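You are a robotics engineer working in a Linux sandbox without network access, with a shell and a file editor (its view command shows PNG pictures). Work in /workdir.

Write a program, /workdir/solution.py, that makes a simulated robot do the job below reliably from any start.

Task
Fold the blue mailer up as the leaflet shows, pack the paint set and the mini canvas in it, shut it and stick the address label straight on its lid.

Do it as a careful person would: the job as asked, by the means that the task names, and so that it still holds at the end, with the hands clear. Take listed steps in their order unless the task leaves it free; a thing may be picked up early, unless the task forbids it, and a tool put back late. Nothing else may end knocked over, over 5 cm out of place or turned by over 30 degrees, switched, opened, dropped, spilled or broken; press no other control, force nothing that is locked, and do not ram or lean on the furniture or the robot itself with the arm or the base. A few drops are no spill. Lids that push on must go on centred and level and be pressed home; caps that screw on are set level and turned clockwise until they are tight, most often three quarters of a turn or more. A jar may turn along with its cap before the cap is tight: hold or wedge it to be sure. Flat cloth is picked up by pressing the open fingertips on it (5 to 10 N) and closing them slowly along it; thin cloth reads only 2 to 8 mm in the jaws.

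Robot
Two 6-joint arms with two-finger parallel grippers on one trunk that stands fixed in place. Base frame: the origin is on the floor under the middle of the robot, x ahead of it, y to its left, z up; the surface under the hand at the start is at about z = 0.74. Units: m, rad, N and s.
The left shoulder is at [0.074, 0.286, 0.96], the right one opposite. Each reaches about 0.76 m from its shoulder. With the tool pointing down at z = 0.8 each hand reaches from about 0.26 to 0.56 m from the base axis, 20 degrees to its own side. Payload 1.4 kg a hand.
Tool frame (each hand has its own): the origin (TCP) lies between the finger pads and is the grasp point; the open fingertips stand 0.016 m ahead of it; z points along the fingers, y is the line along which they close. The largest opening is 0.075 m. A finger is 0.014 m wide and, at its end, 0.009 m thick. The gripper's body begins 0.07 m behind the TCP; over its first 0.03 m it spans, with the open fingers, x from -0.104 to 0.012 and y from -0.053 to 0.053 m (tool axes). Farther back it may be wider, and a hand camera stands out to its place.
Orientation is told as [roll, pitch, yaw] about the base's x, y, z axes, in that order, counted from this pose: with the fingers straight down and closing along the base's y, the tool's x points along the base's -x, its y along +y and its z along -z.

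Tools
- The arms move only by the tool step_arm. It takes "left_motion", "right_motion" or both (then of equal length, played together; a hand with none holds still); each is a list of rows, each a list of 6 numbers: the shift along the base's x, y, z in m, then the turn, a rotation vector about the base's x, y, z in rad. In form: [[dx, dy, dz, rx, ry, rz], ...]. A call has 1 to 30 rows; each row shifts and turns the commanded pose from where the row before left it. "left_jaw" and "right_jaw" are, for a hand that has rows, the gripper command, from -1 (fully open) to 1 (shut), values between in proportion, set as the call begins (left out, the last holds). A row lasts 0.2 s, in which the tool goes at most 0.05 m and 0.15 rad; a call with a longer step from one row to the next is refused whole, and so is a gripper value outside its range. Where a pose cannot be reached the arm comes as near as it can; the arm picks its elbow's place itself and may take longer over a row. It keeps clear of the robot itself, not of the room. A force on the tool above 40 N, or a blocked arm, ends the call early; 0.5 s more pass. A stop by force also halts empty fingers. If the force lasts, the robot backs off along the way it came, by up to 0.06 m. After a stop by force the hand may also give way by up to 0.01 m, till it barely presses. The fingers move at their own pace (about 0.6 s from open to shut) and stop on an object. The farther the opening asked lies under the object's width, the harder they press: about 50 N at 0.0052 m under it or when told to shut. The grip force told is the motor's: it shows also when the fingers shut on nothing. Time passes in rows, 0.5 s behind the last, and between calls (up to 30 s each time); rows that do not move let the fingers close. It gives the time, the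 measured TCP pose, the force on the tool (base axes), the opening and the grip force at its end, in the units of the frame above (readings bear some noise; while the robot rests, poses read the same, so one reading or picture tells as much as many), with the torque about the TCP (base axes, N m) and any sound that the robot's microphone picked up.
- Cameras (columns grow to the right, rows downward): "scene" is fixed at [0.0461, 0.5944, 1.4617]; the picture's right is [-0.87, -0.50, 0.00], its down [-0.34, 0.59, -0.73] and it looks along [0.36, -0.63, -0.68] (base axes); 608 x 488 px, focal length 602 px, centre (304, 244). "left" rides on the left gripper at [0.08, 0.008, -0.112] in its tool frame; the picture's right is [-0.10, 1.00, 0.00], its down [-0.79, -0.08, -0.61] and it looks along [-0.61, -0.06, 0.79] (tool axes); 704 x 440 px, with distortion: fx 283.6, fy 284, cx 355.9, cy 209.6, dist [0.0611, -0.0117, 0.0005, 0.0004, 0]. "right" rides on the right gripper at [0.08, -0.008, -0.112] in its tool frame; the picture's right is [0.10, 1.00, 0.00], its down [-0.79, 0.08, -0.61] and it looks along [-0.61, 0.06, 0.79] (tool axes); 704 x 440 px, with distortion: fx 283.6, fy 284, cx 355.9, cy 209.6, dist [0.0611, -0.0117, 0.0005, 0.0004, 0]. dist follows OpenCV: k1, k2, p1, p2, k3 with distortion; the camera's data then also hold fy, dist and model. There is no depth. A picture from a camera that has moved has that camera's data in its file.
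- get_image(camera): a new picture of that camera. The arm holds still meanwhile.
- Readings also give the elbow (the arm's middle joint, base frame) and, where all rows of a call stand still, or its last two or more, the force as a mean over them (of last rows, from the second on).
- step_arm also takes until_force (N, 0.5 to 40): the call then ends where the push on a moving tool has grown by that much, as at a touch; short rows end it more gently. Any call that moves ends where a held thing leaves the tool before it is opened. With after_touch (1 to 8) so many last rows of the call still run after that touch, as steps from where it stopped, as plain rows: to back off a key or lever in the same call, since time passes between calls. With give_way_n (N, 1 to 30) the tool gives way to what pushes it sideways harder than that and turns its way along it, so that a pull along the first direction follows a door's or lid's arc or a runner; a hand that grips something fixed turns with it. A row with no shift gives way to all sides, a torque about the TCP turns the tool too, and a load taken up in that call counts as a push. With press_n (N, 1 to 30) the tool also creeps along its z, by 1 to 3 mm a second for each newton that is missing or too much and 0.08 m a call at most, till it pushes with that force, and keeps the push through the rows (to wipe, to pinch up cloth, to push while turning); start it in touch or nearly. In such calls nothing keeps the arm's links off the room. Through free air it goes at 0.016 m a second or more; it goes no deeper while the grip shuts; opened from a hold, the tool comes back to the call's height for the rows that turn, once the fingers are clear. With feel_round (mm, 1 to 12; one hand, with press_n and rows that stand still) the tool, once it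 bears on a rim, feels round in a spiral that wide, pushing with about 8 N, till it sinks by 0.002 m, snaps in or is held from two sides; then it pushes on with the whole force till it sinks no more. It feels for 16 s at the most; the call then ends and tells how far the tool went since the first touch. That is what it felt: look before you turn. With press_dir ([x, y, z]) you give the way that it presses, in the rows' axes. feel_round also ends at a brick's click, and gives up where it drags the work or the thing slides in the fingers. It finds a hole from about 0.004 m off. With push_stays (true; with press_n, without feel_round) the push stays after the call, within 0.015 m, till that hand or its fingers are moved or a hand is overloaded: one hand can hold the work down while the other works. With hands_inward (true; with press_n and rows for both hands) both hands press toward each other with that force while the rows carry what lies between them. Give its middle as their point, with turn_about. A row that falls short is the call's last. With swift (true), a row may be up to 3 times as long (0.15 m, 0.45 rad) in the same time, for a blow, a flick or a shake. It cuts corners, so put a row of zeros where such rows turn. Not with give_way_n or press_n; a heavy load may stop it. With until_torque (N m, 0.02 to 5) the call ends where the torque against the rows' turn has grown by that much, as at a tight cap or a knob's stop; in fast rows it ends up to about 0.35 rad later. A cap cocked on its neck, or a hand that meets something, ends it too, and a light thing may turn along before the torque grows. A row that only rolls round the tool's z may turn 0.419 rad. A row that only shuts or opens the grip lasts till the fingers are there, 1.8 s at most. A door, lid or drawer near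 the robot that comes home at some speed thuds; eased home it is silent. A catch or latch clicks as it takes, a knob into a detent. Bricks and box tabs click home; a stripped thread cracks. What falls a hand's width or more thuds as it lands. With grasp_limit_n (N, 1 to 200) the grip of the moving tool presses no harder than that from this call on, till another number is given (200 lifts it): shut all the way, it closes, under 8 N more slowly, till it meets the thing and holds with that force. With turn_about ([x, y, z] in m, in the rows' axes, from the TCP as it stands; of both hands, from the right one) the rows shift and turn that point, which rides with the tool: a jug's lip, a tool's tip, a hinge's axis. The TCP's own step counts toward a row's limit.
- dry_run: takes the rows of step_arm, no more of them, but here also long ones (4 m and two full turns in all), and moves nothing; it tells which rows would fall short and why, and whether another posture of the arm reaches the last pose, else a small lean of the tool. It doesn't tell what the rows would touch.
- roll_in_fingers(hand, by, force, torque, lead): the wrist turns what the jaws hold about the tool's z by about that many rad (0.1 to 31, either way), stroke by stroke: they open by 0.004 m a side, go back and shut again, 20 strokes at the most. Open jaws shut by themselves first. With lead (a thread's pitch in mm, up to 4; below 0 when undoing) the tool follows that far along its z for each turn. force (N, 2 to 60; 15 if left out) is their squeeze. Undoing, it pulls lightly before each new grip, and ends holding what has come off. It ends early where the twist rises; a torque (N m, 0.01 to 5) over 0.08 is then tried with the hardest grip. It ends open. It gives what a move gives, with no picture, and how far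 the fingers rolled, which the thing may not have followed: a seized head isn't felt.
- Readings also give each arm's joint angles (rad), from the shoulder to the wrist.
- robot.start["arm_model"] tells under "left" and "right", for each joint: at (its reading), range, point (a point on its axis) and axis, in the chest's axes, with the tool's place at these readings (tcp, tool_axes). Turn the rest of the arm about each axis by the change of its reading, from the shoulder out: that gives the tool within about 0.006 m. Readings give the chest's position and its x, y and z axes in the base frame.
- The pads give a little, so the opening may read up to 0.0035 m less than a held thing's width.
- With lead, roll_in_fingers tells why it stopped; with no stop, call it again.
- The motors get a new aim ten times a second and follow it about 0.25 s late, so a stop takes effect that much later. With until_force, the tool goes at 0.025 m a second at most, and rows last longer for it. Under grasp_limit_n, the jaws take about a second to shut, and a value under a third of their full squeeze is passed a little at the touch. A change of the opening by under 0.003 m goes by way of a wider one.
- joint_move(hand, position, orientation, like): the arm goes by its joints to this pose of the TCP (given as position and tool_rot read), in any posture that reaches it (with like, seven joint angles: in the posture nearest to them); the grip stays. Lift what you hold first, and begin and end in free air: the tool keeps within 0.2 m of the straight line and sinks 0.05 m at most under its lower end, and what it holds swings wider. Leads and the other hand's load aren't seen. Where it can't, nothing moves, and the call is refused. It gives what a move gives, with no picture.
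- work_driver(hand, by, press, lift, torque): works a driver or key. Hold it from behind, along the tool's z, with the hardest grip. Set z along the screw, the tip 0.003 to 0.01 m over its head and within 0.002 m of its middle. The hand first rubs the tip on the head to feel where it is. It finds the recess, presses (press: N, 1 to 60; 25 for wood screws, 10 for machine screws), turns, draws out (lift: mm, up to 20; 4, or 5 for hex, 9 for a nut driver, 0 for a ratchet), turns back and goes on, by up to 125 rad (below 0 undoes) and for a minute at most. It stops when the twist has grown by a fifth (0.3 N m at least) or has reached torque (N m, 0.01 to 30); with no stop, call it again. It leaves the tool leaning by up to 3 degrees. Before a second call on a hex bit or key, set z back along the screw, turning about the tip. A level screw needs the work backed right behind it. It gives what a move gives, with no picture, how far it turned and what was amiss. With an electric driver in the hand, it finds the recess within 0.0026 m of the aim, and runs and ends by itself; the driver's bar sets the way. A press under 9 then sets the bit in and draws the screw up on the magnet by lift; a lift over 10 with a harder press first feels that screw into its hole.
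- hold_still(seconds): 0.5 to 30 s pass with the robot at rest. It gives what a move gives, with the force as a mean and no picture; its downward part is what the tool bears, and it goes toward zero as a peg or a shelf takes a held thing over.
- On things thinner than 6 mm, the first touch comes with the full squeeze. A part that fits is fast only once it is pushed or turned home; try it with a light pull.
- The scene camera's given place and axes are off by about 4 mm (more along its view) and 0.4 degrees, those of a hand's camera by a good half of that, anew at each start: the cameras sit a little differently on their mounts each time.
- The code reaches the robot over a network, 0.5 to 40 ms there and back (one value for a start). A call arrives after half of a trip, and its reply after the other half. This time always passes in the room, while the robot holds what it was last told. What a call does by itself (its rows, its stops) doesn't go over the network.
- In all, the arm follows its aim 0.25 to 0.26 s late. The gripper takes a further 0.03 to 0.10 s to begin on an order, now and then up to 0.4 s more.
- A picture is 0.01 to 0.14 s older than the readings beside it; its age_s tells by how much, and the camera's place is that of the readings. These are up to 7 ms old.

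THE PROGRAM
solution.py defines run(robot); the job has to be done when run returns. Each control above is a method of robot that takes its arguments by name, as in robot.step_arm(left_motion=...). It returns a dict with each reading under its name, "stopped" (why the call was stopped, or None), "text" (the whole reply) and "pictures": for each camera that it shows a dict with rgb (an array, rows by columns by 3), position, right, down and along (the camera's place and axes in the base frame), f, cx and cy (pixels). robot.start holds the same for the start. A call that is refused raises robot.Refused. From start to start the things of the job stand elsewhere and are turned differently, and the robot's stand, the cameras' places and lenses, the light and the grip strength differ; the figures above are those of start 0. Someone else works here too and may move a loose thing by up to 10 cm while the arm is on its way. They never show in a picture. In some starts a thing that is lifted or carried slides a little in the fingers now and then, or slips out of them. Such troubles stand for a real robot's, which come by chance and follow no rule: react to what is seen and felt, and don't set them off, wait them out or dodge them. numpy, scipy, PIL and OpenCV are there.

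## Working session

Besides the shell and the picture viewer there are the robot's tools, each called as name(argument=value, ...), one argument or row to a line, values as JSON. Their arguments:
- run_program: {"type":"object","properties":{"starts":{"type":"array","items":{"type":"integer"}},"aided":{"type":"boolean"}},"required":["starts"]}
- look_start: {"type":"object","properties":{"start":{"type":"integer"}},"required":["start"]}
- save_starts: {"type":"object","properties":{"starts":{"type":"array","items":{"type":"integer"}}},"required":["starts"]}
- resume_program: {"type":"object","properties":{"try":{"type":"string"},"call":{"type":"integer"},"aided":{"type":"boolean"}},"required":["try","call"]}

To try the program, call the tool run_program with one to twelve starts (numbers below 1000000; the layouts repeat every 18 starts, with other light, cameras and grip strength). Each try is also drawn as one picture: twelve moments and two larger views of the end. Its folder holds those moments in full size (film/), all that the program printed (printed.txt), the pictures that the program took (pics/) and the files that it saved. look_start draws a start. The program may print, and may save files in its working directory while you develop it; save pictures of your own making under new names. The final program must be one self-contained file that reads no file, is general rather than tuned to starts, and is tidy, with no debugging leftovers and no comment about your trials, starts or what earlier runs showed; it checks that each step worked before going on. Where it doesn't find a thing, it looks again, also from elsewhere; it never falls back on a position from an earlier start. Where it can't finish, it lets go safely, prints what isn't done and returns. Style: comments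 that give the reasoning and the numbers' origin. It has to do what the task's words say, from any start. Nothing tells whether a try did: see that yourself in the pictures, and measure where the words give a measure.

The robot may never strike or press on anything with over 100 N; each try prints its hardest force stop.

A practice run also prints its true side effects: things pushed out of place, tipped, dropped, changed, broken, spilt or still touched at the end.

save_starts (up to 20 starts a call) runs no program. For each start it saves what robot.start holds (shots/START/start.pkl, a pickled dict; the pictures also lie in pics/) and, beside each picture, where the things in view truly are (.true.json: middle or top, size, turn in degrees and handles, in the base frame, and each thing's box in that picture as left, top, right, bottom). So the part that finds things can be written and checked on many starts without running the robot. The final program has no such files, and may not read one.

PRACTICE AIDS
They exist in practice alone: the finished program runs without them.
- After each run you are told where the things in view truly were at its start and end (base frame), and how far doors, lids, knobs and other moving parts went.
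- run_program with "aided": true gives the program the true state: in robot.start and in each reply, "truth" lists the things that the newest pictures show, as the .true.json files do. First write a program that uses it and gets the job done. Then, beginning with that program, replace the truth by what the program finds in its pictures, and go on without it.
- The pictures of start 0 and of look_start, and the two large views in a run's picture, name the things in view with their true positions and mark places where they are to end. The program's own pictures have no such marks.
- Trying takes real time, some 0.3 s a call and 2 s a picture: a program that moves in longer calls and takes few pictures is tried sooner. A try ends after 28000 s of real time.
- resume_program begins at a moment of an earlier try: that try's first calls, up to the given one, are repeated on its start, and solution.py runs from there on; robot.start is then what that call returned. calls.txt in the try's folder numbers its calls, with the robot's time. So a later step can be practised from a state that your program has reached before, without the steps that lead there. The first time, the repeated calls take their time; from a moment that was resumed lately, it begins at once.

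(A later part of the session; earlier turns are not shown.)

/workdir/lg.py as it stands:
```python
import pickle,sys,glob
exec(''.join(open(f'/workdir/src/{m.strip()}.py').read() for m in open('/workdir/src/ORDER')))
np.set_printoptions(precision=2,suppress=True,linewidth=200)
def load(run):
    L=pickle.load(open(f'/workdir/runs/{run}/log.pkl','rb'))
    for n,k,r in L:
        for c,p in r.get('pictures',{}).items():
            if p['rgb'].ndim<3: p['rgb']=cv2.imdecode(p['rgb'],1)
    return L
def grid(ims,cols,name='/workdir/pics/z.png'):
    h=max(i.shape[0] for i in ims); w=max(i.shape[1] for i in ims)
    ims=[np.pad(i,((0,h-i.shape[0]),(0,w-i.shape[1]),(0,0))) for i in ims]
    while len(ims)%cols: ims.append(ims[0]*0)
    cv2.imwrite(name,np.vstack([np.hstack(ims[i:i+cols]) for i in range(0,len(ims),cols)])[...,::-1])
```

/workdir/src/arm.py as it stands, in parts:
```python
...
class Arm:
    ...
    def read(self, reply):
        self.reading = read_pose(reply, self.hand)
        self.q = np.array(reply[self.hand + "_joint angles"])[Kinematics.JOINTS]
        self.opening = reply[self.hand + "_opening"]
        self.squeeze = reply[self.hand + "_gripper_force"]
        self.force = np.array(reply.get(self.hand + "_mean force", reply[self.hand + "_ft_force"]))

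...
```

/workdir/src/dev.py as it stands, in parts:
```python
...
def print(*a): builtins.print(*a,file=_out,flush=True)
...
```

```bash
cd /workdir; cat src/arm.py src/mailer.py src/hand.py x.py e48.py
```

```text
class Trouble(Exception):
    """A step that didn't work."""


class Arm:
    """One arm: its readings, its command, and the calibration that turns readings into true poses."""
    # Calibration: joint offsets, sag per N m of weight, shift and tilt of the shoulder, camera mount.
    SPREAD = np.r_[np.radians([2, 2, 2, 3, 2, 2]), np.radians([0.001, 0.06, 0.1, 0.25, 0.25, 0.5]),
                   0.015, 0.008, 0.008, np.radians([0.3, 0.7]), [0.002] * 3, np.radians([0.25] * 3)]
    USUAL = np.r_[np.zeros(6), np.radians([0, 0.02, 0.03, 0.45, 0.4, 0.5]), np.zeros(11)]
    STIFFNESS = np.array([150, 250, 120, 20, 10, 12.0])   # N m a radian, from pressing on the table

    def __init__(self, start, hand):
        self.hand = hand
        self.side = 1 if hand == "left" else -1
        self.kin = Kinematics(start, hand)
        self.fix = self.USUAL.copy()
        self.command = read_pose(start, hand)
        self.read(start)
        self.mount = inv(self.reading) @ Camera(start["pictures"][hand]).T
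        self.aim = self.now()
        self.load = np.zeros((0, 4))   # balls round what the hand carries, in tool axes
        self.usual_weight = self.weight(self.kin.posture(pose([0.38, 0.1 * self.side, 0.78], DOWN)))[1]

    def read(self, reply):
        self.reading = read_pose(reply, self.hand)
        self.q = np.array(reply[self.hand + "_joint angles"])[Kinematics.JOINTS]
        self.opening = reply[self.hand + "_opening"]
        self.squeeze = reply[self.hand + "_gripper_force"]
        self.force = np.array(reply.get(self.hand + "_mean force", reply[self.hand + "_ft_force"]))

    def weight(self, q):
        """The tool's pose by the readings and the torque of the arm's own weight at each joint."""
        T, p, a = self.kin.forward(q)
        # Rough masses: their scale is absorbed by the fitted sag.
        masses = np.array([0, 1.4, 1.0, 0.45, 0.4, 0.7])
        centres = np.array([p[0], (p[1] + p[2]) / 2, (p[2] + p[3]) / 2, p[4], p[5], apply(T, [-0.04, 0, -0.09])])
        beyond = np.cumsum(masses[::-1])[::-1]
        moment = np.cumsum((masses[:, None] * centres)[::-1], 0)[::-1] - beyond[:, None] * p
        return T, 9.81 * (moment[:, 0] * a[:, 1] - moment[:, 1] * a[:, 0])

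    def correction(self, q, fix=None, weight=None):
        """The true tool pose is this times the pose that is read at q."""
        fix = self.fix if fix is None else fix
        T, torque = self.weight(q) if weight is None else weight
        bent = self.kin.forward(q + fix[:6] + fix[6:12] * torque)[0]
        shoulder = self.kin.points[0]
        tilt = rot([fix[15], fix[16], 0])
        return pose(shoulder - tilt @ shoulder + fix[12:15], tilt) @ bent @ inv(T)

    def lens(self, fix=None):
        fix = self.fix if fix is None else fix
        return self.mount @ pose(fix[17:20], rot(fix[20:23]))

    def now(self):
        return self.correction(self.q) @ self.reading

    def solve(self, target):
        """The command and the joint angles that give a true pose."""
        q = self.kin.posture(target)
        q = self.q if np.isnan(q).any() else q
        for _ in range(3):
            command = inv(self.correction(q)) @ target
            found = self.kin.posture(command)
            q = q if np.isnan(found).any() else found
        return command, found

    def loaded(self, T, force, at=None, torque=0):
        """Where to aim so that the hand stands at T while it pushes at a point (its tips) and twists so hard."""
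        q = self.solve(T)[1]
        if np.isnan(q).any():
            return T
        free, J = self.kin.jacobian(q)
        wrench = np.r_[force, cross((tip_of(T) if at is None else at) - T[:3, 3], force) + torque]
        bent = self.kin.forward(q + J.T @ wrench / self.STIFFNESS)[0]
        return pose(T[:3, 3] + bent[:3, 3] - free[:3, 3], bent[:3, :3] @ free[:3, :3].T @ T[:3, :3])

    def reach(self, T):
        """How far true poses are from the joints' ends, at 0.1 m for a radian; the sag is taken as in a usual pose."""
        offset = self.fix[:6] + self.fix[6:12] * self.usual_weight
        return 0.1 * self.kin.margin(self.kin.posture(pose(-self.fix[12:15]) @ T) - offset)

    def room(self, T, hand=SHUT_HAND):
        return np.minimum(self.reach(T), trunk_gap(self.kin.shape(T, hand)))


class Rig:
    """Both arms, moved along lists of true poses."""

    def __init__(self, robot):
        self.robot = robot
        self.arms = {h: Arm(robot.start, h) for h in HANDS}
        self.left, self.right = self.arms["left"], self.arms["right"]
        self.reply, self.clicks = robot.start, 0

    def take(self, reply):
        self.reply = reply
        self.clicks += "click" in reply["text"]
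        for arm in self.arms.values():
            arm.read(reply)
        return reply

    def play(self, paths, jaws=None, **options):
        """Each path is a list of true poses, one a row. Returns whether the rows ended at a touch that was asked for."""
        count = max(len(p) for p in paths.values())
        paths = {arm: list(path) + [path[-1]] * (count - len(path)) for arm, path in paths.items()}
        commands = {arm: [] for arm in paths}
        for arm, path in paths.items():
            for target in path:
                command, found = arm.solve(target)
                if arm.kin.margin(found) < -0.04:
                    raise Trouble(f"the {arm.hand} hand can't reach {np.round(target[:3, 3], 3)}")
                commands[arm].append(command)
        first = 0
        while first < count:
            last = min(first + 24, count)
            ahead = {arm: commands[arm][first:last] for arm in paths}
            # After a stop the first step may be a long one.
            lead = math.ceil(max(rows_between(arm.command, ahead[arm][0], 1) for arm in paths) / 1.05)
            arguments = {arm.hand + "_jaw": jaw(w) for arm, w in (jaws or {}).items()}
            for arm in paths:
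                poses = [between(arm.command, ahead[arm][0], k / lead) for k in range(lead)] or [arm.command]
                poses += ahead[arm]
                arguments[arm.hand + "_motion"] = [
                    np.r_[B[:3, 3] - A[:3, 3], rotvec(B[:3, :3] @ A[:3, :3].T)].tolist() for A, B in zip(poses, poses[1:])]
            try:
                reply = self.take(self.robot.step_arm(**arguments, **options))
            except self.robot.Refused as refusal:
                raise Trouble(str(refusal)) from None
            for arm in paths:
                arm.command, arm.aim = commands[arm][last - 1], paths[arm][last - 1]
            stop = reply["stopped"]
            if stop:
                # A stop drops the commands of both hands to somewhere near their poses.
                for arm in self.arms.values():
                    self.anchor(arm)
                if "left the tool" in stop:
                    last = first + max(0, int(re.search(r"row (\d+)", stop)[1]) - max(lead, 1))
                elif "until_force" in options:
                    return True
                else:
                    raise Trouble(stop)
            elif "out of reach" in reply["text"]:
                for arm in paths:
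                    self.anchor(arm)
                raise Trouble(next(line for line in reply["text"].splitlines() if "out of reach" in line))
            first = last
        return False

    def move(self, goals, speed=0.2, jaws=None, **options):
        """Straight through each hand's list of poses; both hands keep in step."""
        goals = {a: g if isinstance(g, list) else [g] for a, g in goals.items()}
        paths = {arm: [] for arm in goals}
        last = {arm: arm.aim for arm in goals}
        for k in range(max(len(g) for g in goals.values())):
            ends = {arm: g[min(k, len(g) - 1)] for arm, g in goals.items()}
            count = max(1, math.ceil(max(rows_between(last[arm], ends[arm], speed) for arm in goals)))
            for arm in goals:
                paths[arm] += [between(last[arm], ends[arm], (i + 1) / count) for i in range(count)]
            last = ends
        return self.play(paths, jaws, **options)

    def grip(self, widths, **options):
        return self.play({arm: [arm.aim] * 3 for arm in widths}, widths, **options)

    def wait(self, seconds):
        parts = math.ceil(seconds / 30)
        for _ in range(parts):
            self.take(self.robot.hold_still(seconds=seconds / parts))

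    def anchor(self, arm):
        """Makes the command known again by sending the arm to where it is."""
        arm.command, arm.aim = arm.reading, arm.now()
        angles = Rotation.from_matrix(arm.command[:3, :3] @ DOWN).as_euler("xyz")
        with contextlib.suppress(self.robot.Refused):
            self.take(self.robot.joint_move(hand=arm.hand, position=arm.command[:3, 3].tolist(),
                                            orientation=angles.tolist(), like=np.insert(arm.q, 2, 0).tolist()))

    def settle(self, arm):
        """In free air the hand follows its command; if it hasn't, the robot has cut the command short unannounced."""
        if np.linalg.norm(arm.reading[:3, 3] - arm.command[:3, 3]) > 0.008:
            debug('settle', (arm.reading - arm.command)[:3, 3] * 1000)
            aim = arm.aim
            self.anchor(arm)
            self.move({arm: aim}, speed=0.1)

    def look(self, name):
        """A picture with the calibrated pose of its camera."""
        camera = Camera(self.robot.get_image(camera=name)["pictures"][name])
        if name in self.arms:
            arm = self.arms[name]
            camera.arm, camera.q, camera.reading = arm, arm.q, arm.reading
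            camera.T = arm.now() @ arm.lens()
        for arm in self.arms.values():
            parts = [placed(arm.now(), part) for part in hand_parts(arm.opening)]
            for part in parts[:3] if arm is camera.arm else parts + [arm.kin.shape(arm.now(), SHUT_HAND)[-6:]]:
                camera.hide(part)
        return camera


def jaw(width):
    return float(np.clip(1 - 2 * width / 0.075, -1, 1))


def rows_between(A, B, speed):
    """Rows from A to B; a row lasts 0.2 s and may hold 0.05 m and 0.15 rad."""
    shift = np.linalg.norm(B[:3, 3] - A[:3, 3])
    turn = np.linalg.norm(rotvec(B[:3, :3] @ A[:3, :3].T))
    return max(shift / min(0.2 * speed, 0.045), turn / min(0.135, 2 * speed))


def make_panels():
    """name: (parent, a point on the crease, the way from the crease into the panel, outline), on the flat blank (m).

    The sizes were measured on pictures of the blank. A name's second part is the side: 1 right, -1 left.
    """
    tuck = [(73.6, 203), (73.7, 235), (71, 243), (66.3, 249.3), (59.6, 253.5), (52, 255.3)]
    front = [(85, -49), (85, -108.2), (10, -108.2), (7, -101)]
    table = {"floor": (None, (0, 0), (0, 1), box_corners(-88.4, 88.4, -49, 49)),
             "front": ("floor", (0, -49), (0, -1), [(-u, v) for u, v in front] + [(0, -98)] + front[::-1]),
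             "back": ("floor", (0, 49), (0, 1), box_corners(-85, 85, 49, 108.2)),
             "lid": ("back", (0, 108.2), (0, 1), box_corners(-78.5, 78.5, 108.2, 203)),
             "tuck": ("lid", (0, 203), (0, 1), tuck + [(-u, v) for u, v in tuck[::-1]])}
    ear = [(85, 52), (128, 52), (131, 55), (131, 89.8), (105.6, 104.4), (85, 105.6)]
    wing = [(77, 109.5), (90, 113.2), (103, 121.2), (116, 134.3), (128, 150), (128, 177.4), (77, 196)]
    for s in (1, -1):
        sides = {"front ear": ("front", 85, [(u, -v) for u, v in ear[::-1]]),
                 "back ear": ("back", 85, ear),
                 "wing": ("lid", 77, wing),
                 "outer": ("floor", 88.4, box_corners(88.4, 147.3, -50.3, 50.3)),
                 "top": (("outer", s), 147.3, box_corners(147.3, 154.1, -46, 46)),
                 "inner": (("top", s), 154.1, [(154.1, -46), (212, -43), (212, 43), (154.1, 46)])}
        for name, (parent, crease, outline) in sides.items():
            table[name, s] = (parent, (s * crease, 0), (s, 0), [(s * u, v) for u, v in outline[::s]])
    return {name: (parent, np.array([*at, 500 * CARD]) / 1000, np.array([*way, 0.0]), np.array(outline) / 1000)
            for name, (parent, at, way, outline) in table.items()}


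def hull_sides(outline):
    corners = outline[ConvexHull(outline).vertices]
    along = np.roll(corners, -1, 0) - corners
    normals = np.c_[along[:, 1], -along[:, 0]] / np.linalg.norm(along, axis=1)[:, None]
    return normals, dot(normals, corners)


def along_outline(outline, step):
    points = [np.linspace(a, b, int(np.linalg.norm(b - a) / step) + 1, endpoint=False)
              for a, b in zip(outline, np.roll(outline, -1, 0))]
    return np.pad(np.vstack(points), ((0, 0), (0, 1)), constant_values=CARD / 2)


HEIGHT = 62   # mm, of the side walls
PANELS = make_panels()
SIDES = {name: hull_sides(panel[3]) for name, panel in PANELS.items()}
EDGES = {name: along_outline(panel[3], 0.025) for name, panel in PANELS.items()}


class Mailer:
    """Where the floor lies and how far each crease is folded (degrees; 0 flat, 90 as in the shut box)."""

    def __init__(self, T, angles=None):
        self.T = T
        self.angles = {name: 0.0 for name in PANELS} | (angles or {})
        self.frames = {"floor": T}

    def folded(self, angles):
        return Mailer(self.T, self.angles | angles)

    def moved(self, T):
        return Mailer(on_table(*T[:2, 3], yaw_of(T)), self.angles)

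    def own(self):
        """The same in its own frame."""
        return Mailer(np.eye(4), self.angles)

    def frame(self, name):
        """The pose that takes a panel's points from the flat blank to where they are now."""
        if name not in self.frames:
            parent, at, way, _ = PANELS[name]
            self.frames[name] = self.frame(parent) @ turn_about(at, cross(way, EZ), math.radians(self.angles[name]))
        return self.frames[name]

    def slope(self, name):
        """A panel's angle with those of the parallel creases before it."""
        parent, _, way, _ = PANELS[name]
        return self.angles[name] + (self.slope(parent) if parent != "floor" and way @ PANELS[parent][2] > 0 else 0)

    def locked(self, side):
        return self.slope(("inner", side)) > 250

    def at(self, name, u, v, w=1.5):
        """A point given in mm on the flat blank; w is 0 on the outer face and 3 on the inner."""
        return apply(self.frame(name), np.array([u, v, w]) / 1000)

    def way(self, name, u, v, w):
        return self.frame(name)[:3, :3] @ unit([u, v, w])

    def crease(self, name, along=0):
        """A frame on a panel's crease, fixed to its parent: x outward, y along the crease, z to the inner face."""
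        parent, at, way, outline = PANELS[name]
        side = cross(EZ, way)
        return self.frame(parent) @ pose(at + along / 1000 * np.abs(side), np.c_[way, side, EZ])

    def gap(self, balls, skip=()):
        """The distance between some balls and the panels; a little short off their corners."""
        gaps = []
        for name in PANELS:
            if name not in skip:
                p = apply(inv(self.frame(name)), balls[..., :3])
                normals, offsets = SIDES[name]
                beside = np.maximum((p[..., :2] @ normals.T - offsets).max(-1), 0)
                gaps.append((np.hypot(beside, p[..., 2] - CARD / 2) - CARD / 2 - balls[..., 3]).min(-1))
        return np.min(gaps, 0)

    def rims(self):
        """Points along the edges of all panels, as balls."""
        points = np.vstack([apply(self.frame(name), EDGES[name]) for name in PANELS])
        return np.c_[points, np.zeros(len(points))]

    def touching(self, name, u, v, axes, face=-1, level=False):
        """The tool pose with the shut fingers at (u, v) and just on a panel's outer (-1) or inner (1) face."""
        F = self.frame(name)
        T = with_tip(self.at(name, u, v, 1.5 + 1.5 * face), axes)
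        p = apply(inv(F) @ T, FINGER_EDGES)
        outline = PANELS[name][3]
        over = ((p[:, :2] >= outline.min(0)) & (p[:, :2] <= outline.max(0))).all(1)
        depth = (CARD / 2 - face * (p[over, 2] - CARD / 2)).max()
        away = F[:3, 2] * [1, 1, not level]
        return shifted(T, face * depth * away / (away @ away))

    def grasping(self, name, u, v, flip, tilt=0):
        """The tool pose with the jaws across a panel, coming over its free edge, tilted in the panel's plane."""
        F = self.frame(name)[:3, :3]
        return tool(self.at(name, u, v), -F @ rot(math.radians(tilt) * EZ) @ PANELS[name][2], flip * F[:, 2])

    def leaning(self, toward, lean, facing):
        """Tool axes: the fingers' flat side faces one way, then the wrist leans toward another (degrees from u)."""
        axis = rot(math.radians(toward) * EZ) @ EY
        return self.T[:3, :3] @ rot(math.radians(lean) * axis) @ rot(math.radians(facing - 180) * EZ) @ DOWN


def crease_moment(length, angle, most=0):
    """What a crease pushes back with (N m) at this angle, when it has been folded that far or to most before."""
    # Measured: the card keeps 0.565 of every degree beyond 13, and springs with 3 N m a radian and metre.
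    return 3.0 * length * math.radians(angle - 0.565 * max(0, max(angle, most) - 13))


TIP = 0.0135   # from the TCP to where the fingertips touch


def tool(tip, along, across):
    """The tool pose that has its fingertips at tip, points along one direction and closes across another."""
    z = unit(along)
    y = unit(across - z * (np.asarray(across, float) @ z))
    return pose(np.asarray(tip, float) - TIP * z, np.c_[np.cross(y, z), y, z])


def tip_of(T):
    return apply(T, [0, 0, TIP])


def with_tip(tip, axes):
    return pose(np.asarray(tip, float) - TIP * axes[:, 2], axes)


def hand_parts(opening):
    """Balls (x, y, z, radius) that cover each finger, the gripper's body, the wrist and the camera; tool axes."""
    # A finger is a triangle, flat on the tool's +x side and sloping away on the other: x, z and its thickness.
    edge = [(0.005, TIP - 0.002, 0.004), (-0.004, TIP - 0.002, 0.004), (-0.053, -0.039, 0.016),
            (-0.083, -0.048, 0.02), (-0.083, -0.06, 0.02), (0.005, -0.06, 0.02)]
    rim = np.vstack([np.linspace(a, b, n, endpoint=False)
                     for a, b, n in zip(edge, edge[1:] + edge[:1], (1, 7, 2, 1, 4, 7))])
    rim = np.vstack([rim, [(-0.01, -0.012, 0.009), (-0.012, -0.034, 0.014), (-0.028, -0.034, 0.014)]])
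    fingers = [[(x, side * (opening / 2 + 0.002 + out * thick), z, 0.002) for x, z, thick in rim for out in (0, 1)]
               for side in (-1, 1)]
    body = [(*p, 0.007) for p in itertools.product(np.linspace(-0.086, 0, 5), np.linspace(-0.045, 0.045, 6),
                                                   (-0.068, -0.09))]
    wrist = [(-0.046, 0, z, 0.03) for z in (-0.115, -0.14, -0.165)]
    stalk = [(x, 0, -0.128, 0.007) for x in np.arange(-0.01, 0.08, 0.015)]
    return [np.array(part) for part in fingers + [body, wrist, stalk + [(0.088, 0, -0.121, 0.017)]]]


def hand_shape(opening):
    return np.vstack(hand_parts(opening))


SHUT_HAND = hand_shape(0.0)
AJAR_HAND = hand_shape(0.03)
OPEN_HAND = hand_shape(0.075)


def outermost(hand, count):
    """Some of the balls, far apart: enough to keep a hand off large things."""
    picked = [len(hand) - 1]
    while len(picked) < count:
        picked.append(cdist(hand[:, :3], hand[picked, :3]).min(1).argmax())
    return picked


OUTERMOST = outermost(OPEN_HAND, 40)


def upper(hand, beyond):
    """The hand without its fingertips."""
    return hand[hand[:, 2] < TIP - beyond]


def placed(T, balls):
    """Balls carried to one pose or to many."""
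    centres = balls[:, :3] @ np.swapaxes(T[..., :3, :3], -1, -2) + T[..., None, :3, 3]
    return np.concatenate([centres, np.broadcast_to(balls[:, 3:], centres.shape[:-1] + (1,))], -1)


def box_distance(points, T, half):
    """Distance of each point from a box; below 0 inside."""
    d = np.abs(apply(inv(T), points)) - half
    return np.linalg.norm(np.maximum(d, 0), axis=-1) + np.minimum(d.max(-1), 0)


def gap_between(a, b):
    return (cdist(a[:, :3], b[:, :3]) - a[:, 3:] - b[:, 3]).min()


def trunk_distance(points):
    """From the shelf that the arms stand on and from their shoulders, less the margin that the robot keeps."""
    shelf = box_distance(points, pose([0.0, 0.0, 0.826]), np.array([0.166, 0.43, 0.034]))
    x, y, z = np.moveaxis(points, -1, 0)
    return np.minimum(shelf, np.sqrt((x - 0.06) ** 2 + (np.abs(y) - 0.3) ** 2 + (z - np.clip(z, 0.86, 1.0)) ** 2) - 0.07)


def trunk_gap(balls):
    return (trunk_distance(balls[..., :3]) - balls[..., 3]).min(-1)


# The four long edges of the shut fingers, up to 0.04 m from their tips.
FINGER_EDGES = np.array([(x, side * (0.0072 + 0.19 * d), TIP - d) for d in np.arange(0, 0.04, 0.001)
                         for x in (0.0055, -0.007 - 0.9 * max(0, d - 0.002)) for side in (-1, 1)])

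def short(n):
    w=n[12:].split(); s={'left':-1,'right':1}.get(w[0])
    k=' '.join(w[1:] if s else w); k={'front wall':'front','back wall':'back','tuck flap':'tuck','lid wing':'wing','outer wall':'outer','wall top':'top','inner wall':'inner'}.get(k,k)
    return (k,s) if s else k
def debug(*a): print(*[round(v,3) if isinstance(v,float) else v for v in a])
def peek(b,arm=None):
    r=b.rig.robot; n0=r.n
    for c in ([arm.hand] if arm else [])+['scene']:
        b.rig.look(c)
        if arm and r.truth['blue mailer']['n']==r.n: break
    for v in r.truth.values():
        if v['n']>n0: v['n']=r.n
    return r.truth['blue mailer']
def sounds(b):
    r=b.rig.robot; k=getattr(r,'heard',0) if 'heard' in r.__dict__ else 0; r.heard=len(r.log)
    return ' '.join(l for _,_,x in r.log[k:] for l in x.get('text','').splitlines() if 'sound' in l.lower() or 'click' in l.lower())
def debug_look(b,arm,*a):
    m=peek(b,arm); M=b.mailer.T
    debug('  ',*a,(tip_of(inv(M)@arm.now())*1000).round(1),(arm.force@M[:3,:3]).round(0),round(arm.opening*1000,1),round(arm.squeeze),b.rig.robot.angles(),m['centre'][:2],m['yaw'],m['tilt'] or '',b.rig.reply.get('stopped') or '',sounds(b))
def true_look(b,arm=None):
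    m=peek(b,arm); r=b.rig.robot; yaw=np.radians(m['yaw']); B=b.mailer.T
    if np.cos(yaw)*B[0,0]+np.sin(yaw)*B[1,0]<0: yaw+=np.pi
    b.mailer=Mailer(b.G@on_table(*m['centre'][:2],yaw),b.mailer.angles|{short(n):t['now'] for n,t in r.truth.items() if 'now' in t and t['n']==r.n})
    debug('   look',r.angles(),m['centre'][:2],m['yaw'],m['tilt'] or '','' if m['n']==r.n else 'OLD',sounds(b))
Bench.look=true_look
def look_round(b):
    r=b.rig.robot; n0=r.n
    for a in b.arms:
        b.park(b.other(a))
        for T in (pose([0.27,a.side*0.12,0.97],DOWN),pose([0.27,a.side*0.08,0.96],attitude(a,30,15))):
            b.travel(a,T); b.rig.look(a.hand)
    b.park(); b.rig.look('scene')
    for v in r.truth.values():
        if v['n']>n0: v['n']=r.n
    b.mailer=b.mailer.folded({short(n):t['now'] for n,t in r.truth.items() if 'now' in t and t['n']==r.n})
    print('unseen',set(PANELS)-{short(n) for n,t in r.truth.items() if 'now' in t and t['n']==r.n})
def fresh(robot):
    b=Bench(Rig(robot)); b.survey(); m=robot.truth['blue mailer']; blank=b.mailer.T
    B=on_table(*m['centre'][:2],np.radians(m['yaw'])); B=B if B[:3,0]@blank[:3,0]>0 else B@pose(axes=rot(np.pi*EZ)); b.G=blank@inv(B)
    return b
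def begin(robot,around=False):
    rig,ex=restore(robot); b=Bench(rig); b.mailer=Mailer(ex['B'],ex.get('angles')); b.G=ex['G']; b.room=Room(ex['heights'].astype(float),ex['table'])
    for t,T in zip(b.things,ex['things']): t.T=T
    for t,p in zip(b.things,ex.get('packed',[0]*3)): t.packed=p
    b.note_things()
    for a in b.arms: a.read(robot.start)
    b.look()
    if around: look_round(b); print({k:round(v) for k,v in b.mailer.angles.items()})
    return b
def keep(b,name):
    mark(b.rig,name,B=b.mailer.T,G=b.G,angles=b.mailer.angles,heights=b.room.heights.astype(np.float16),table=b.room.table,things=[t.T for t in b.things],packed=[t.packed for t in b.things]); print('  t',round(b.rig.reply['t']),'cpu',round(time.process_time()))
def creases():
    return [Crease('front',59.2,(-30,30),157),Crease('tuck',52.3,(-25,25))]+[Crease(('top',s),64.7,(-22,22)) for s in (1,-1)]+[Crease(('wing',s),51,(163.7,),159) for s in (1,-1)]
def true_find(b,thing,arm):
    peek(b,arm); r=b.rig.robot; t=[v for n,v in r.truth.items() if thing.name in n and 'centre' in v][0]
    T=b.G@on_table(*t['centre'][:2],np.radians(t['yaw'])); p=apply(inv(b.mailer.T),T[:3,3])
    if t['size'][0]<t['size'][1]: T=T@pose(axes=rot(np.pi/2*EZ))
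    thing.packed=bool(abs(p[0])<0.06 and abs(p[1])<0.04); thing.T=T; b.note_things()
    debug('   find',thing.name,t['centre'],t['yaw'],t['tilt'],t['n']==r.n,'packed'*thing.packed,p*1000)
Bench.find_again=true_find
def watch(b,arm,point,prefer,dist=0.13):
    opts=[]
    for az,el,roll in itertools.product(range(0,360,20),(15,30,45,60),range(0,360,45)):
        z=rot(math.radians(az)*EZ)@rot(math.radians(el)*EY)@EX
        T=tool(point-dist*z,z,rot(math.radians(roll)*z)@cross(EZ,z)); opts.append((-(z@unit(prefer))-0.1*T[2,0],len(opts),T))
    for _,_,T in sorted(opts):
        if arm.room(T)>0.012 and arm.kin.shape(T,OPEN_HAND)[:,2].min()>0.78 and b.clear(arm,[T],OPEN_HAND)[0]>0.03:
            try: b.travel(arm,T,0.075); return True
            except Trouble as e: print(e)
def label_note(b,arm,*a):
    r=b.rig.robot
    for c in ('left','right'): b.rig.look(c)
    t=r.truth.get('address label'); debug('  ',*a,tip_of(arm.now())*1000,arm.force.round(),round(arm.opening*1000,1),{k:v for k,v in t.items() if k not in('name','box')},[(n,v['centre'],v['yaw']) for n,v in r.truth.items() if 'feeder' in n or 'printer' in n],sounds(b),b.rig.reply.get('stopped'))
def pinch(psi,beta,flip,y=-0.024):
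    R=rot(-math.radians(beta)*EX)
    edge=np.array([0,-0.014,0.075])
    return tool(edge+R@[0,y+0.014,0],R@rot(math.radians(psi)*EZ)@EY,flip*R@EZ)
def label_test(b,beta):
    rig=b.rig; L,R=rig.left,rig.right; T=b.label.T
    watch(b,R,apply(T,[0,-0.02,0.075]),-T[:3,0])
    G=T@pinch(0,beta,1); b.note_things(without=b.label)
    b.travel(L,G@pose([0,0,-0.04]),0.04); label_note(b,L,'before')
    rig.move({L:G},speed=0.05); label_note(b,L,'at')
    rig.play({L:[L.aim]*6},{L:0},grasp_limit_n=20); label_note(b,L,'shut')
    out=-T[:3,1]
    for k,d in enumerate([0.005*out+0.015*EZ,-0.005*out+0.04*EZ,-0.01*out+0.07*EZ,0.0*out+0.1*EZ]):
        rig.move({L:shifted(G,d)},speed=0.04); label_note(b,L,'lift',k)
    b.note_things(); keep(b,'l')
    b.park(R)
    spot=b.mailer.at('floor',0,0,3); A=pinch(0,45,1); opts=[]
    for yaw in range(0,360,30):
        P=pose(spot-0.075*EZ,rot(math.radians(yaw)*EZ)@T[:3,:3]); opts.append((min(0.02,L.room(P@A),L.room(shifted(P@A,0.09*EZ)))-1e-5*min(yaw,360-yaw),yaw,P))
    P=max(opts)[2]; print('place',spot,np.degrees(yaw_of(P)))
    b.travel(L,shifted(P@A,0.09*EZ)); watch(b,R,spot+0.02*EZ,-P[:3,0]); label_note(b,L,'above')
    for h,back in ((0.05,0),(0.035,0),(0.02,0.006),(0.008,0.01),(0.002,0.012)):
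        rig.move({L:shifted(P@A,h*EZ+(0.022-back)*P[:3,1]*1)},speed=0.04); label_note(b,L,'down',h)
    rig.grip({L:0.02}); label_note(b,L,'open')
    rig.move({L:shifted(L.aim,-0.03*P[:3,1])},speed=0.03); label_note(b,L,'back')
    rig.move({L:shifted(L.aim,0.08*EZ)},speed=0.05); label_note(b,L,'up')
    b.park(R); b.look(L); m=b.mailer; ways=[w for w in handles(m.own()) if w.how[0]=='lid']
    st=np.array([shifted(m.T,[-0.03*s,-0.04*s,0])@pose(axes=rot(0.4*s*EZ)) for s in np.linspace(0,1,6)])
    v,_,a,w=max((w.clearance(a,st,b.room,True).min(),k,a,w) for k,(a,w) in enumerate(itertools.product(b.arms,ways)))
    b.slide(a,w,st); print('drag',v,st[-1][:2,3],np.degrees(yaw_of(st[-1])),b.mailer.T[:2,3]); b.look(a); print(b.mailer.T[:2,3],np.degrees(yaw_of(b.mailer.T)))
def whole(b):
    while b.make_room(0.03): pass
    b.do(creases()); keep(b,'b')
    b.do([BackWall()]); keep(b,'c')
    b.do([Ear(w,s) for w in ('front','back') for s in (1,-1)]); keep(b,'d')
    for side in (1,-1):
        b.do([OuterWall(side)]); keep(b,'e%d'%side)
        step,plan=b.arrange([RollOver(side)]); print(plan[0].hand,plan[1].how); step.run(b,*plan); keep(b,'f%d'%side)
        if not b.mailer.locked(side): return
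    b.do([BendTuck()]); keep(b,'g')
    b.do([Pack(b,b.goods[0],0)]); b.do([Pack(b,b.goods[1],0.018)]); keep(b,'h')
    step,plan=b.arrange([Shut()]); print(plan[0].hand,plan[1].how,plan[3].how); step.run(b,*plan); keep(b,'i')
def main(robot):
    b=fresh(robot); keep(b,'a')
    c=robot.truth['address label']['centre']
    if abs(c[0]-0.465)+abs(c[1]-0.283)<0.01: return label_test(b,30)
    if abs(c[0]-0.399)+abs(c[1]-0.395)<0.01: return label_test(b,50)
    whole(b)
```

```bash
cd /workdir; ls runs | tail -60 | tr '\n' ' '; ./o 066 | cut -c1-200 | tail -60; cat src/dev.py; cat tr.py
```

```text
041_start10 042_start10 043_start10 044_start10 045_start10 046_start10 047_start10 048_start10 049_start10 050_start10 051_start10 052_start10 053_start10 054_start10 055_start10 056_start10 057_start10 058_start10 059_start10 060_start10 061_start10 062_start10 063_start10 064_start10 065_start10 066_start10 067_start0 067_start1 067_start2 067_start3 067_start4 067_start5 068_start10 069_start10 070_start10 071_start10 072_start10 073_start11 073_start12 073_start14 073_start2 073_start4 073_start5 074_start0 074_start1 074_start10 074_start14 074_start15 074_start4 074_start8 075_start10 075_start15 075_start2 075_start8 076_start11 076_start15 076_start2 076_start4 076_start5 076_start8 ## runs/066_start10
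 look riw=31 row=28 rwt=32 [0.341, -0.126] -40.0 
station [ 0.31 -0.11] -77 [21.18] 31.146
 look riw=32 row=24 [0.308, -0.109] -76.0 
right 18 -1
 41 [188.1 17.7 47.2] [1. 1. 1.] 41.3 0 [0.308, -0.109] -76.0 
 41 [141.2 17.1 45. ] [ 3. 4. -2.] 41.3 0 riw=48 row=30 rwt=51 [0.308, -0.109] -76.0 
 41 [122.1 16.7 31.4] [ 1. -0. 3.] 41.3 0 riw=64 row=36 rwt=75 [0.308, -0.109] -76.0 
 42 [95.7 16.8 50.7] [ 4. 4. -2.] 41.4 1 riw=59 row=56 rwt=61 [0.308, -0.109] -76.0 1 
 48 [73.4 17.6 51.4] [ 3. 2. -2.] 47.4 1 riw=51 row=82 rwt=54 [0.308, -0.109] -76.0 
 42 [72.3 18.1 43.6] [1. 1. 2.] 40.8 1 riw=56 row=87 rwt=62 [0.308, -0.109] -76.0 
 33 [75.1 17.8 35.4] [1. 3. 1.] 32.9 1 riw=66 row=85 rwt=74 [0.308, -0.109] -76.0 
 24 [80.2 18. 28.8] [-1. 5. 0.] 26.7 2 riw=74 row=81 rwt=82 [0.308, -0.109] -76.0 
 end [81.7 17.4 25.7] [1. 0. 8.] 14.4 21 riw=94 row=89 rwt=76 [0.308, -0.109] -76.0 
== mark f 165
0.003 (np.int64(-35), (210, 45), 300)
 over [ 81.2 -35.7 70.4] [-4. -1. 2.] 0.0 44 riw=106 row=87 rwt=73 [0.308, -0.107] -76.0 
 5 [ 76.9 -36.2 55.8] [-4. -1. 5.] 0.0 44 riw=99 rwt=82 [0.306, -0.108] -75.0 
 10 [ 77.3 -38.3 52.3] [-7. -1. 13.] 0.0 45 riw=96 row=85 rwt=85 [0.306, -0.108] -74.0 heard: click
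Traceback (most recent call last):
 File "solution.py", line 1727, in run
 try: main(rec)
 File "solution.py", line 1800, in main
 rig.move({holder:[holder.loaded(shifted(P,-0.002*EZ),-F*EZ)]*3},speed=0.02); debug_look(b,holder,F)
 File "solution.py", line 479, in move
 return self.play(paths, jaws, **options)
 File "solution.py", line 464, in play
 raise Trouble(next(line for line in reply["text"].splitlines() if "out of reach" in line))
<run_path>.Trouble: left hand out of reach, approached as far as the arm can: row 2 (row 2: the arm would meet the robot's body; short by 0.003 m and 0.017 rad)


import pickle,base64,builtins,traceback
np.set_printoptions(precision=2,suppress=True,linewidth=200)
_out=open('out.txt','w')
def print(*a): builtins.print(*a,file=_out,flush=True)
class Rec:
    """development only: records all replies"""
    def __init__(s, robot):
        s.r=robot; s.start=robot.start; s.Refused=robot.Refused; s.log=[('start',{},robot.start)]; s.n=N0; s.truth={}; s.marks={}; s.last={}
        s.see(robot.start)
    def see(s,r):
        for t in r.get('truth',[]): s.truth[t['name']]=dict(t,n=s.n)
    def __getattr__(s,name):
        f=getattr(s.r,name)
        def g(**k):
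            s.n+=1; r=f(**k); s.see(r)
            rr=dict(r,n=s.n)
            if 'pictures' in rr:
                rr['pictures']={c:dict(p,rgb=cv2.imencode('.png',np.asarray(p['rgb']))[1]) for c,p in rr['pictures'].items()}
            s.log.append((name,k,rr)); return r
        return g
    def angles(s):
        return ' '.join(f"{''.join(w[0] for w in n[12:].split())}={t['now']:.0f}" for n,t in sorted(s.truth.items()) if 'now' in t and t['n']==s.n and abs(t['now']-s.last.get(n,0))>1.5 and not s.last.update({n:t['now']}))
    def save(s): pickle.dump(s.log,open('log.pkl','wb'))
def mark(rig,name,**extra):
    r=rig.robot; d={h:{k:v for k,v in a.__dict__.items() if k!='kin'} for h,a in rig.arms.items()}
    r.marks[name]=dict(n=r.n,arms=d,kin={h:a.kin.__dict__ for h,a in rig.arms.items()},extra=extra)
    r.marks[name]=pickle.loads(pickle.dumps(r.marks[name]))
    pickle.dump(r.marks,open('marks.pkl','wb')); print('== mark',name,r.n)
def restore(robot):
    rig=Rig.__new__(Rig); rig.robot=robot; rig.arms={}; rig.reply=robot.start; rig.clicks=0
    for h in HANDS:
        a=Arm.__new__(Arm); a.__dict__.update(STATE['arms'][h]); a.kin=Kinematics.__new__(Kinematics); k=a.kin; k.__dict__.update(STATE['kin'][h]); rig.arms[h]=a
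        k.zero,_,o=k.layout(k.tool); k.sense=np.sign([k.axes[0,2],1,1,1,k.axes[4]@o,k.axes[5]@k.tool[:3,2]])
        a.load=np.zeros((0,4)); a.usual_weight=a.weight(a.kin.posture(pose([0.38,0.1*a.side,0.78],DOWN)))[1]
    rig.left,rig.right=rig.arms['left'],rig.arms['right']
    rig.take(robot.start)
    for a in rig.arms.values():
        if np.linalg.norm(a.reading[:3,3]-a.command[:3,3])>0.004: print('anchor',a.hand,(a.reading[:3,3]-a.command[:3,3])*1000); rig.anchor(a)
    return rig,STATE['extra']
def run(robot):
    rec=Rec(robot)
    try: main(rec)
    except Exception: print(traceback.format_exc()); builtins.print('EXC')
    finally: rec.save()
exec(open('lg.py').read())
L=load(sys.argv[1]); a,b=int(sys.argv[2]),int(sys.argv[3])
for n,k,r in L[1:]:
    if a<=r['n']<=b:
        if n=='step_arm':
            h='left' if 'left_motion' in k else 'right'
            print(r['n'],h[0],len(k[h+'_motion']),{a:(round(b,2) if isinstance(b,float) else b) for a,b in k.items() if 'motion' not in a},np.array(r[h+'_position'])*1000,np.round(r[h+'_ft_force']),round(r[h+'_opening']*1000,1),(r['stopped'] or '')[:60])
        else: print(r['n'],n,k)
```

```bash
cd /workdir; cat > stops.py <<'E'
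import sys
exec(open('lg.py').read())
np.set_printoptions(precision=1,suppress=True,linewidth=200)
for run in sys.argv[1:]:
    L=load(run); print('##',run)
    for i,(n,k,r) in enumerate(L):
        if n=='step_arm' and r['stopped'] and 'force' in r['stopped']:
            for n,k,r in L[i-3:i+1]:
                if n=='step_arm':
                    h='left' if 'left_motion' in k else 'right'
                    m=np.array(k[h+'_motion'])
                    print(r['n'],h[0],len(m),m.sum(0)[:3]*1000,{a[-8:]:(round(b,2) if isinstance(b,float) else b) for a,b in k.items() if 'motion' not in a},np.array(r[h+'_position'])*1000,np.round(r[h+'_ft_force']),round(r[h+'_opening']*1000,1),round(r[h+'_gripper_force']),(r['stopped'] or '')[:16])
                else: print(r['n'],n)
            print()
E
python stops.py runs/076_start{2,8,11,15} 2>&1 | cut -c1-170
```

```text
Traceback (most recent call last):
  File "/workdir/stops.py", line 5, in <module>
    L=load(run); print('##',run)
  File "<string>", line 5, in load
FileNotFoundError: [Errno 2] No such file or directory: '/workdir/runs/runs/076_start2/log.pkl'
```

```bash
cd /workdir; python stops.py 076_start{2,8,11,15} 2>&1 | cut -c1-170
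```

```text
## 076_start2
132 get_image
133 r 1 [ 5.4 -6.4 -0.1] {'ight_jaw': -0.76} [266.7 -44.6 764.9] [ 1.  2. -0.] 66.9 0 
134 r 2 [ -9.3   0.1 -16.1] {} [264.9 -45.  756.6] [ 1.  4. 21.] 69.5 0 
135 r 2 [-0.  -1.  -1.3] {'ight_jaw': -0.12, '_limit_n': 11} [268.1 -45.7 758.2] [0. 2. 6.] 63.5 0 stopped in row 1

190 r 2 [-0.8 -2.7 -3.2] {'ight_jaw': -0.4, '_limit_n': 11} [408.8  30.8 757.3] [ 1.  0. 23.] 73.2 7 
191 r 2 [1.6 1.9 0. ] {'ight_jaw': -0.51, '_limit_n': 11} [409.6  30.4 757.2] [-1. -0. 22.] 73.2 7 
192 r 2 [1.6 1.9 0. ] {'ight_jaw': -0.61, '_limit_n': 11} [409.8  30.6 756.8] [ 0. -1. 23.] 73.3 7 
193 r 10 [-41.3 -42.5   5.5] {} [395.6  19.6 788.3] [-4. -4. 10.] 61.3 0 stopped in row 1

241 r 4 [-17.5 -33.7  11.4] {'ight_jaw': -0.68, '_limit_n': 40} [385.8 -15.2 780.3] [-2. -3. 28.] 62.4 0 
242 r 1 [-3.  -6.8 -2.7] {'ight_jaw': -0.5, '_limit_n': 40} [383.3 -21.  780.2] [-2. -3. 28.] 55.3 0 
243 r 1 [-2.5 -6.1 -3.6] {'ight_jaw': -0.3, '_limit_n': 40} [381.2 -26.1 779.5] [-2. -2. 26.] 47.0 0 
244 r 1 [-2.4 -5.9 -5.1] {'ight_jaw': -0.08, '_limit_n': 40} [383.5 -21.4 787.8] [ 1. -0.  3.] 40.5 1 stopped in row 1

251 r 8 [-15.6 -49.  -92.1] {'ight_jaw': -1.0} [381.2 -33.6 756.2] [ 3.  6. 21.] 74.4 0 
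252 r 4 [-13.7 -33.6  12.1] {'ight_jaw': -0.69, '_limit_n': 40} [374.3 -56.1 779.6] [-1. -3. 28.] 62.8 0 
253 r 1 [-1.9 -7.1 -2.8] {'ight_jaw': -0.51, '_limit_n': 40} [372.9 -61.7 780.2] [-1. -3. 26.] 55.9 0 
254 r 1 [-1.4 -6.5 -3.7] {'ight_jaw': -0.31, '_limit_n': 40} [374.4 -57.8 786.4] [ 0. -0.  4.] 49.0 1 stopped in row 1

504 r 3 [16.6  7.6 20.5] {'ight_jaw': 0.47} [ 359.4 -184.2  785.3] [-1.  1. -0.] 20.4 1 
505 r 8 [0. 0. 0.] {'ight_jaw': 1.0, '_limit_n': 16} [ 361.3 -186.8  786.1] [1. 2. 0.] 9.1 10 
506 get_image
507 r 10 [-26.8 -12.3 -26.3] {} [ 359.6 -187.9  779. ] [-6. -2. 21.] 8.4 35 stopped in row 1

## 076_start8
247 get_image
248 l 1 [-1.9 -4.   0. ] {'left_jaw': -0.89} [436.8 177.7 765.4] [ 5. -1. -2.] 73.1 4 
249 l 2 [ -0.1   9.6 -20.7] {} [436.4 178.4 756.1] [-1.  1. 19.] 70.1 0 
250 l 2 [-0.8 -0.  -1.8] {'left_jaw': -0.25, '_limit_n': 11} [435.3 176.1 758.2] [ 2. -1.  5.] 64.4 0 stopped in row 2

310 get_image
311 l 1 [-4.1 -8.9  0.1] {'left_jaw': -0.73} [478.1 147.6 765.8] [ 8. -2. -3.] 64.6 0 
312 l 3 [ -1.  10. -24.] {} [478.  149.2 755.8] [-2.  0. 21.] 64.6 0 
313 l 2 [-2.2 -4.5  2.8] {'left_jaw': -0.09, '_limit_n': 16} [476.7 145.9 758.8] [ 2. -0.  4.] 58.3 0 stopped in row 2

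## 076_start11
95 r 16 [110.3 256.3  -0.9] {'ight_jaw': -1.0} [ 454.5 -199.1  833. ] [-4.  0.  0.] 75.0 0 
96 r 3 [ -3.   -0.1 -68.5] {'ight_jaw': -0.82} [ 451.4 -199.3  765.5] [ 0. -0.  1.] 68.1 0 
97 r 3 [ -9.9 -12.5 -23. ] {} [ 449.8 -201.4  755.2] [-3. -1. 24.] 67.6 0 
98 r 2 [-1.4 -1.8 -1.7] {'ight_jaw': -0.18, '_limit_n': 11} [ 454.8 -198.5  757.3] [-2. -0.  8.] 58.6 4 stopped in row 2

341 get_image
342 r 1 [ 3.3 -1.9 -0. ] {'ight_jaw': -0.9} [ 300.7 -120.3  765.7] [-2. -2.  2.] 70.4 0 
343 r 2 [ -9.    6.1 -15.5] {} [ 299.  -120.7  757.2] [-0.  1. 21.] 70.4 0 
344 r 2 [-0.1 -0.2 -1.1] {'ight_jaw': -0.26, '_limit_n': 11} [ 301.6 -122.5  758.3] [ 0. -0.  4.] 64.4 0 stopped in row 2

378 r 3 [  3.3 -12.2 -18.9] {'ight_jaw': -1.0} [ 373.  -116.1  756.9] [-2.  2. 19.] 74.4 0 
379 r 4 [ 21.  -28.    8.5] {'ight_jaw': -0.67, '_limit_n': 40} [ 386.  -134.   775.5] [-1.  3. 19.] 61.5 0 
380 r 1 [ 4.9 -7.7 -3.8] {'ight_jaw': -0.49, '_limit_n': 40} [ 389.1 -138.2  775.2] [-0.  3. 19.] 54.9 0 
381 r 1 [ 4.3 -7.4 -4.9] {'ight_jaw': -0.29, '_limit_n': 40} [ 386.6 -135.8  780.5] [0. 0. 2.] 47.9 1 stopped in row 1

## 076_start15
123 l 2 [-6.7  2.5  0.2] {'left_jaw': 0.19, '_limit_n': 11} [430.7   7.2 753.8] [ 3.  1. 23.] 33.6 3 
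124 l 2 [-9.9 -2.   7.9] {'left_jaw': 0.4, '_limit_n': 25} [426.1   8.5 755.4] [ 4.  0. 15.] 23.1 3 
125 l 2 [-6.   2.2  0.1] {'left_jaw': 0.7, '_limit_n': 25} [422.1  10.  755.3] [ 4. -0. 17.] 13.0 10 
126 l 2 [-2.6  0.9  0. ] {'left_jaw': 1.0, '_limit_n': 25} [424.7   8.4 757.7] [-4.  3.  3.] 4.0 2 stopped in row 2

402 r 2 [51.8 10.2 -6.8] {'ight_jaw': 0.2} [356.2 -94.2 911.6] [-4. -1. -1.] 30.1 0 
403 r 3 [ 10.8  42.  -41.4] {} [366.5 -52.2 869.1] [-3. -2.  1.] 30.1 0 
404 r 3 [0. 0. 0.] {'ight_jaw': 1.0, '_limit_n': 200} [366.7 -52.  869.2] [-3. -0.  2.] 1.9 51 
405 r 18 [17.6 72.5 48.2] {} [359.5 -73.8 834.3] [ 3. -5.  7.] 1.9 51 stopped in row 5

447 r 11 [ 77.  376.4 -86.8] {'ight_jaw': 0.2} [331.9 -45.4 894.3] [-4. -1.  1.] 30.0 0 
448 r 3 [  4.4  53.4 -27.1] {} [334.8   8.  869.5] [-3. -2.  2.] 30.0 0 
449 r 3 [0. 0. 0.] {'ight_jaw': 1.0, '_limit_n': 200} [335.2   8.1 869.7] [-2. -0.  2.] 2.0 51 
450 r 20 [26.5 52.3 47.9] {} [335.1  12.6 854.8] [ 1. -2.  6.] 2.3 52 stopped in row 8
```

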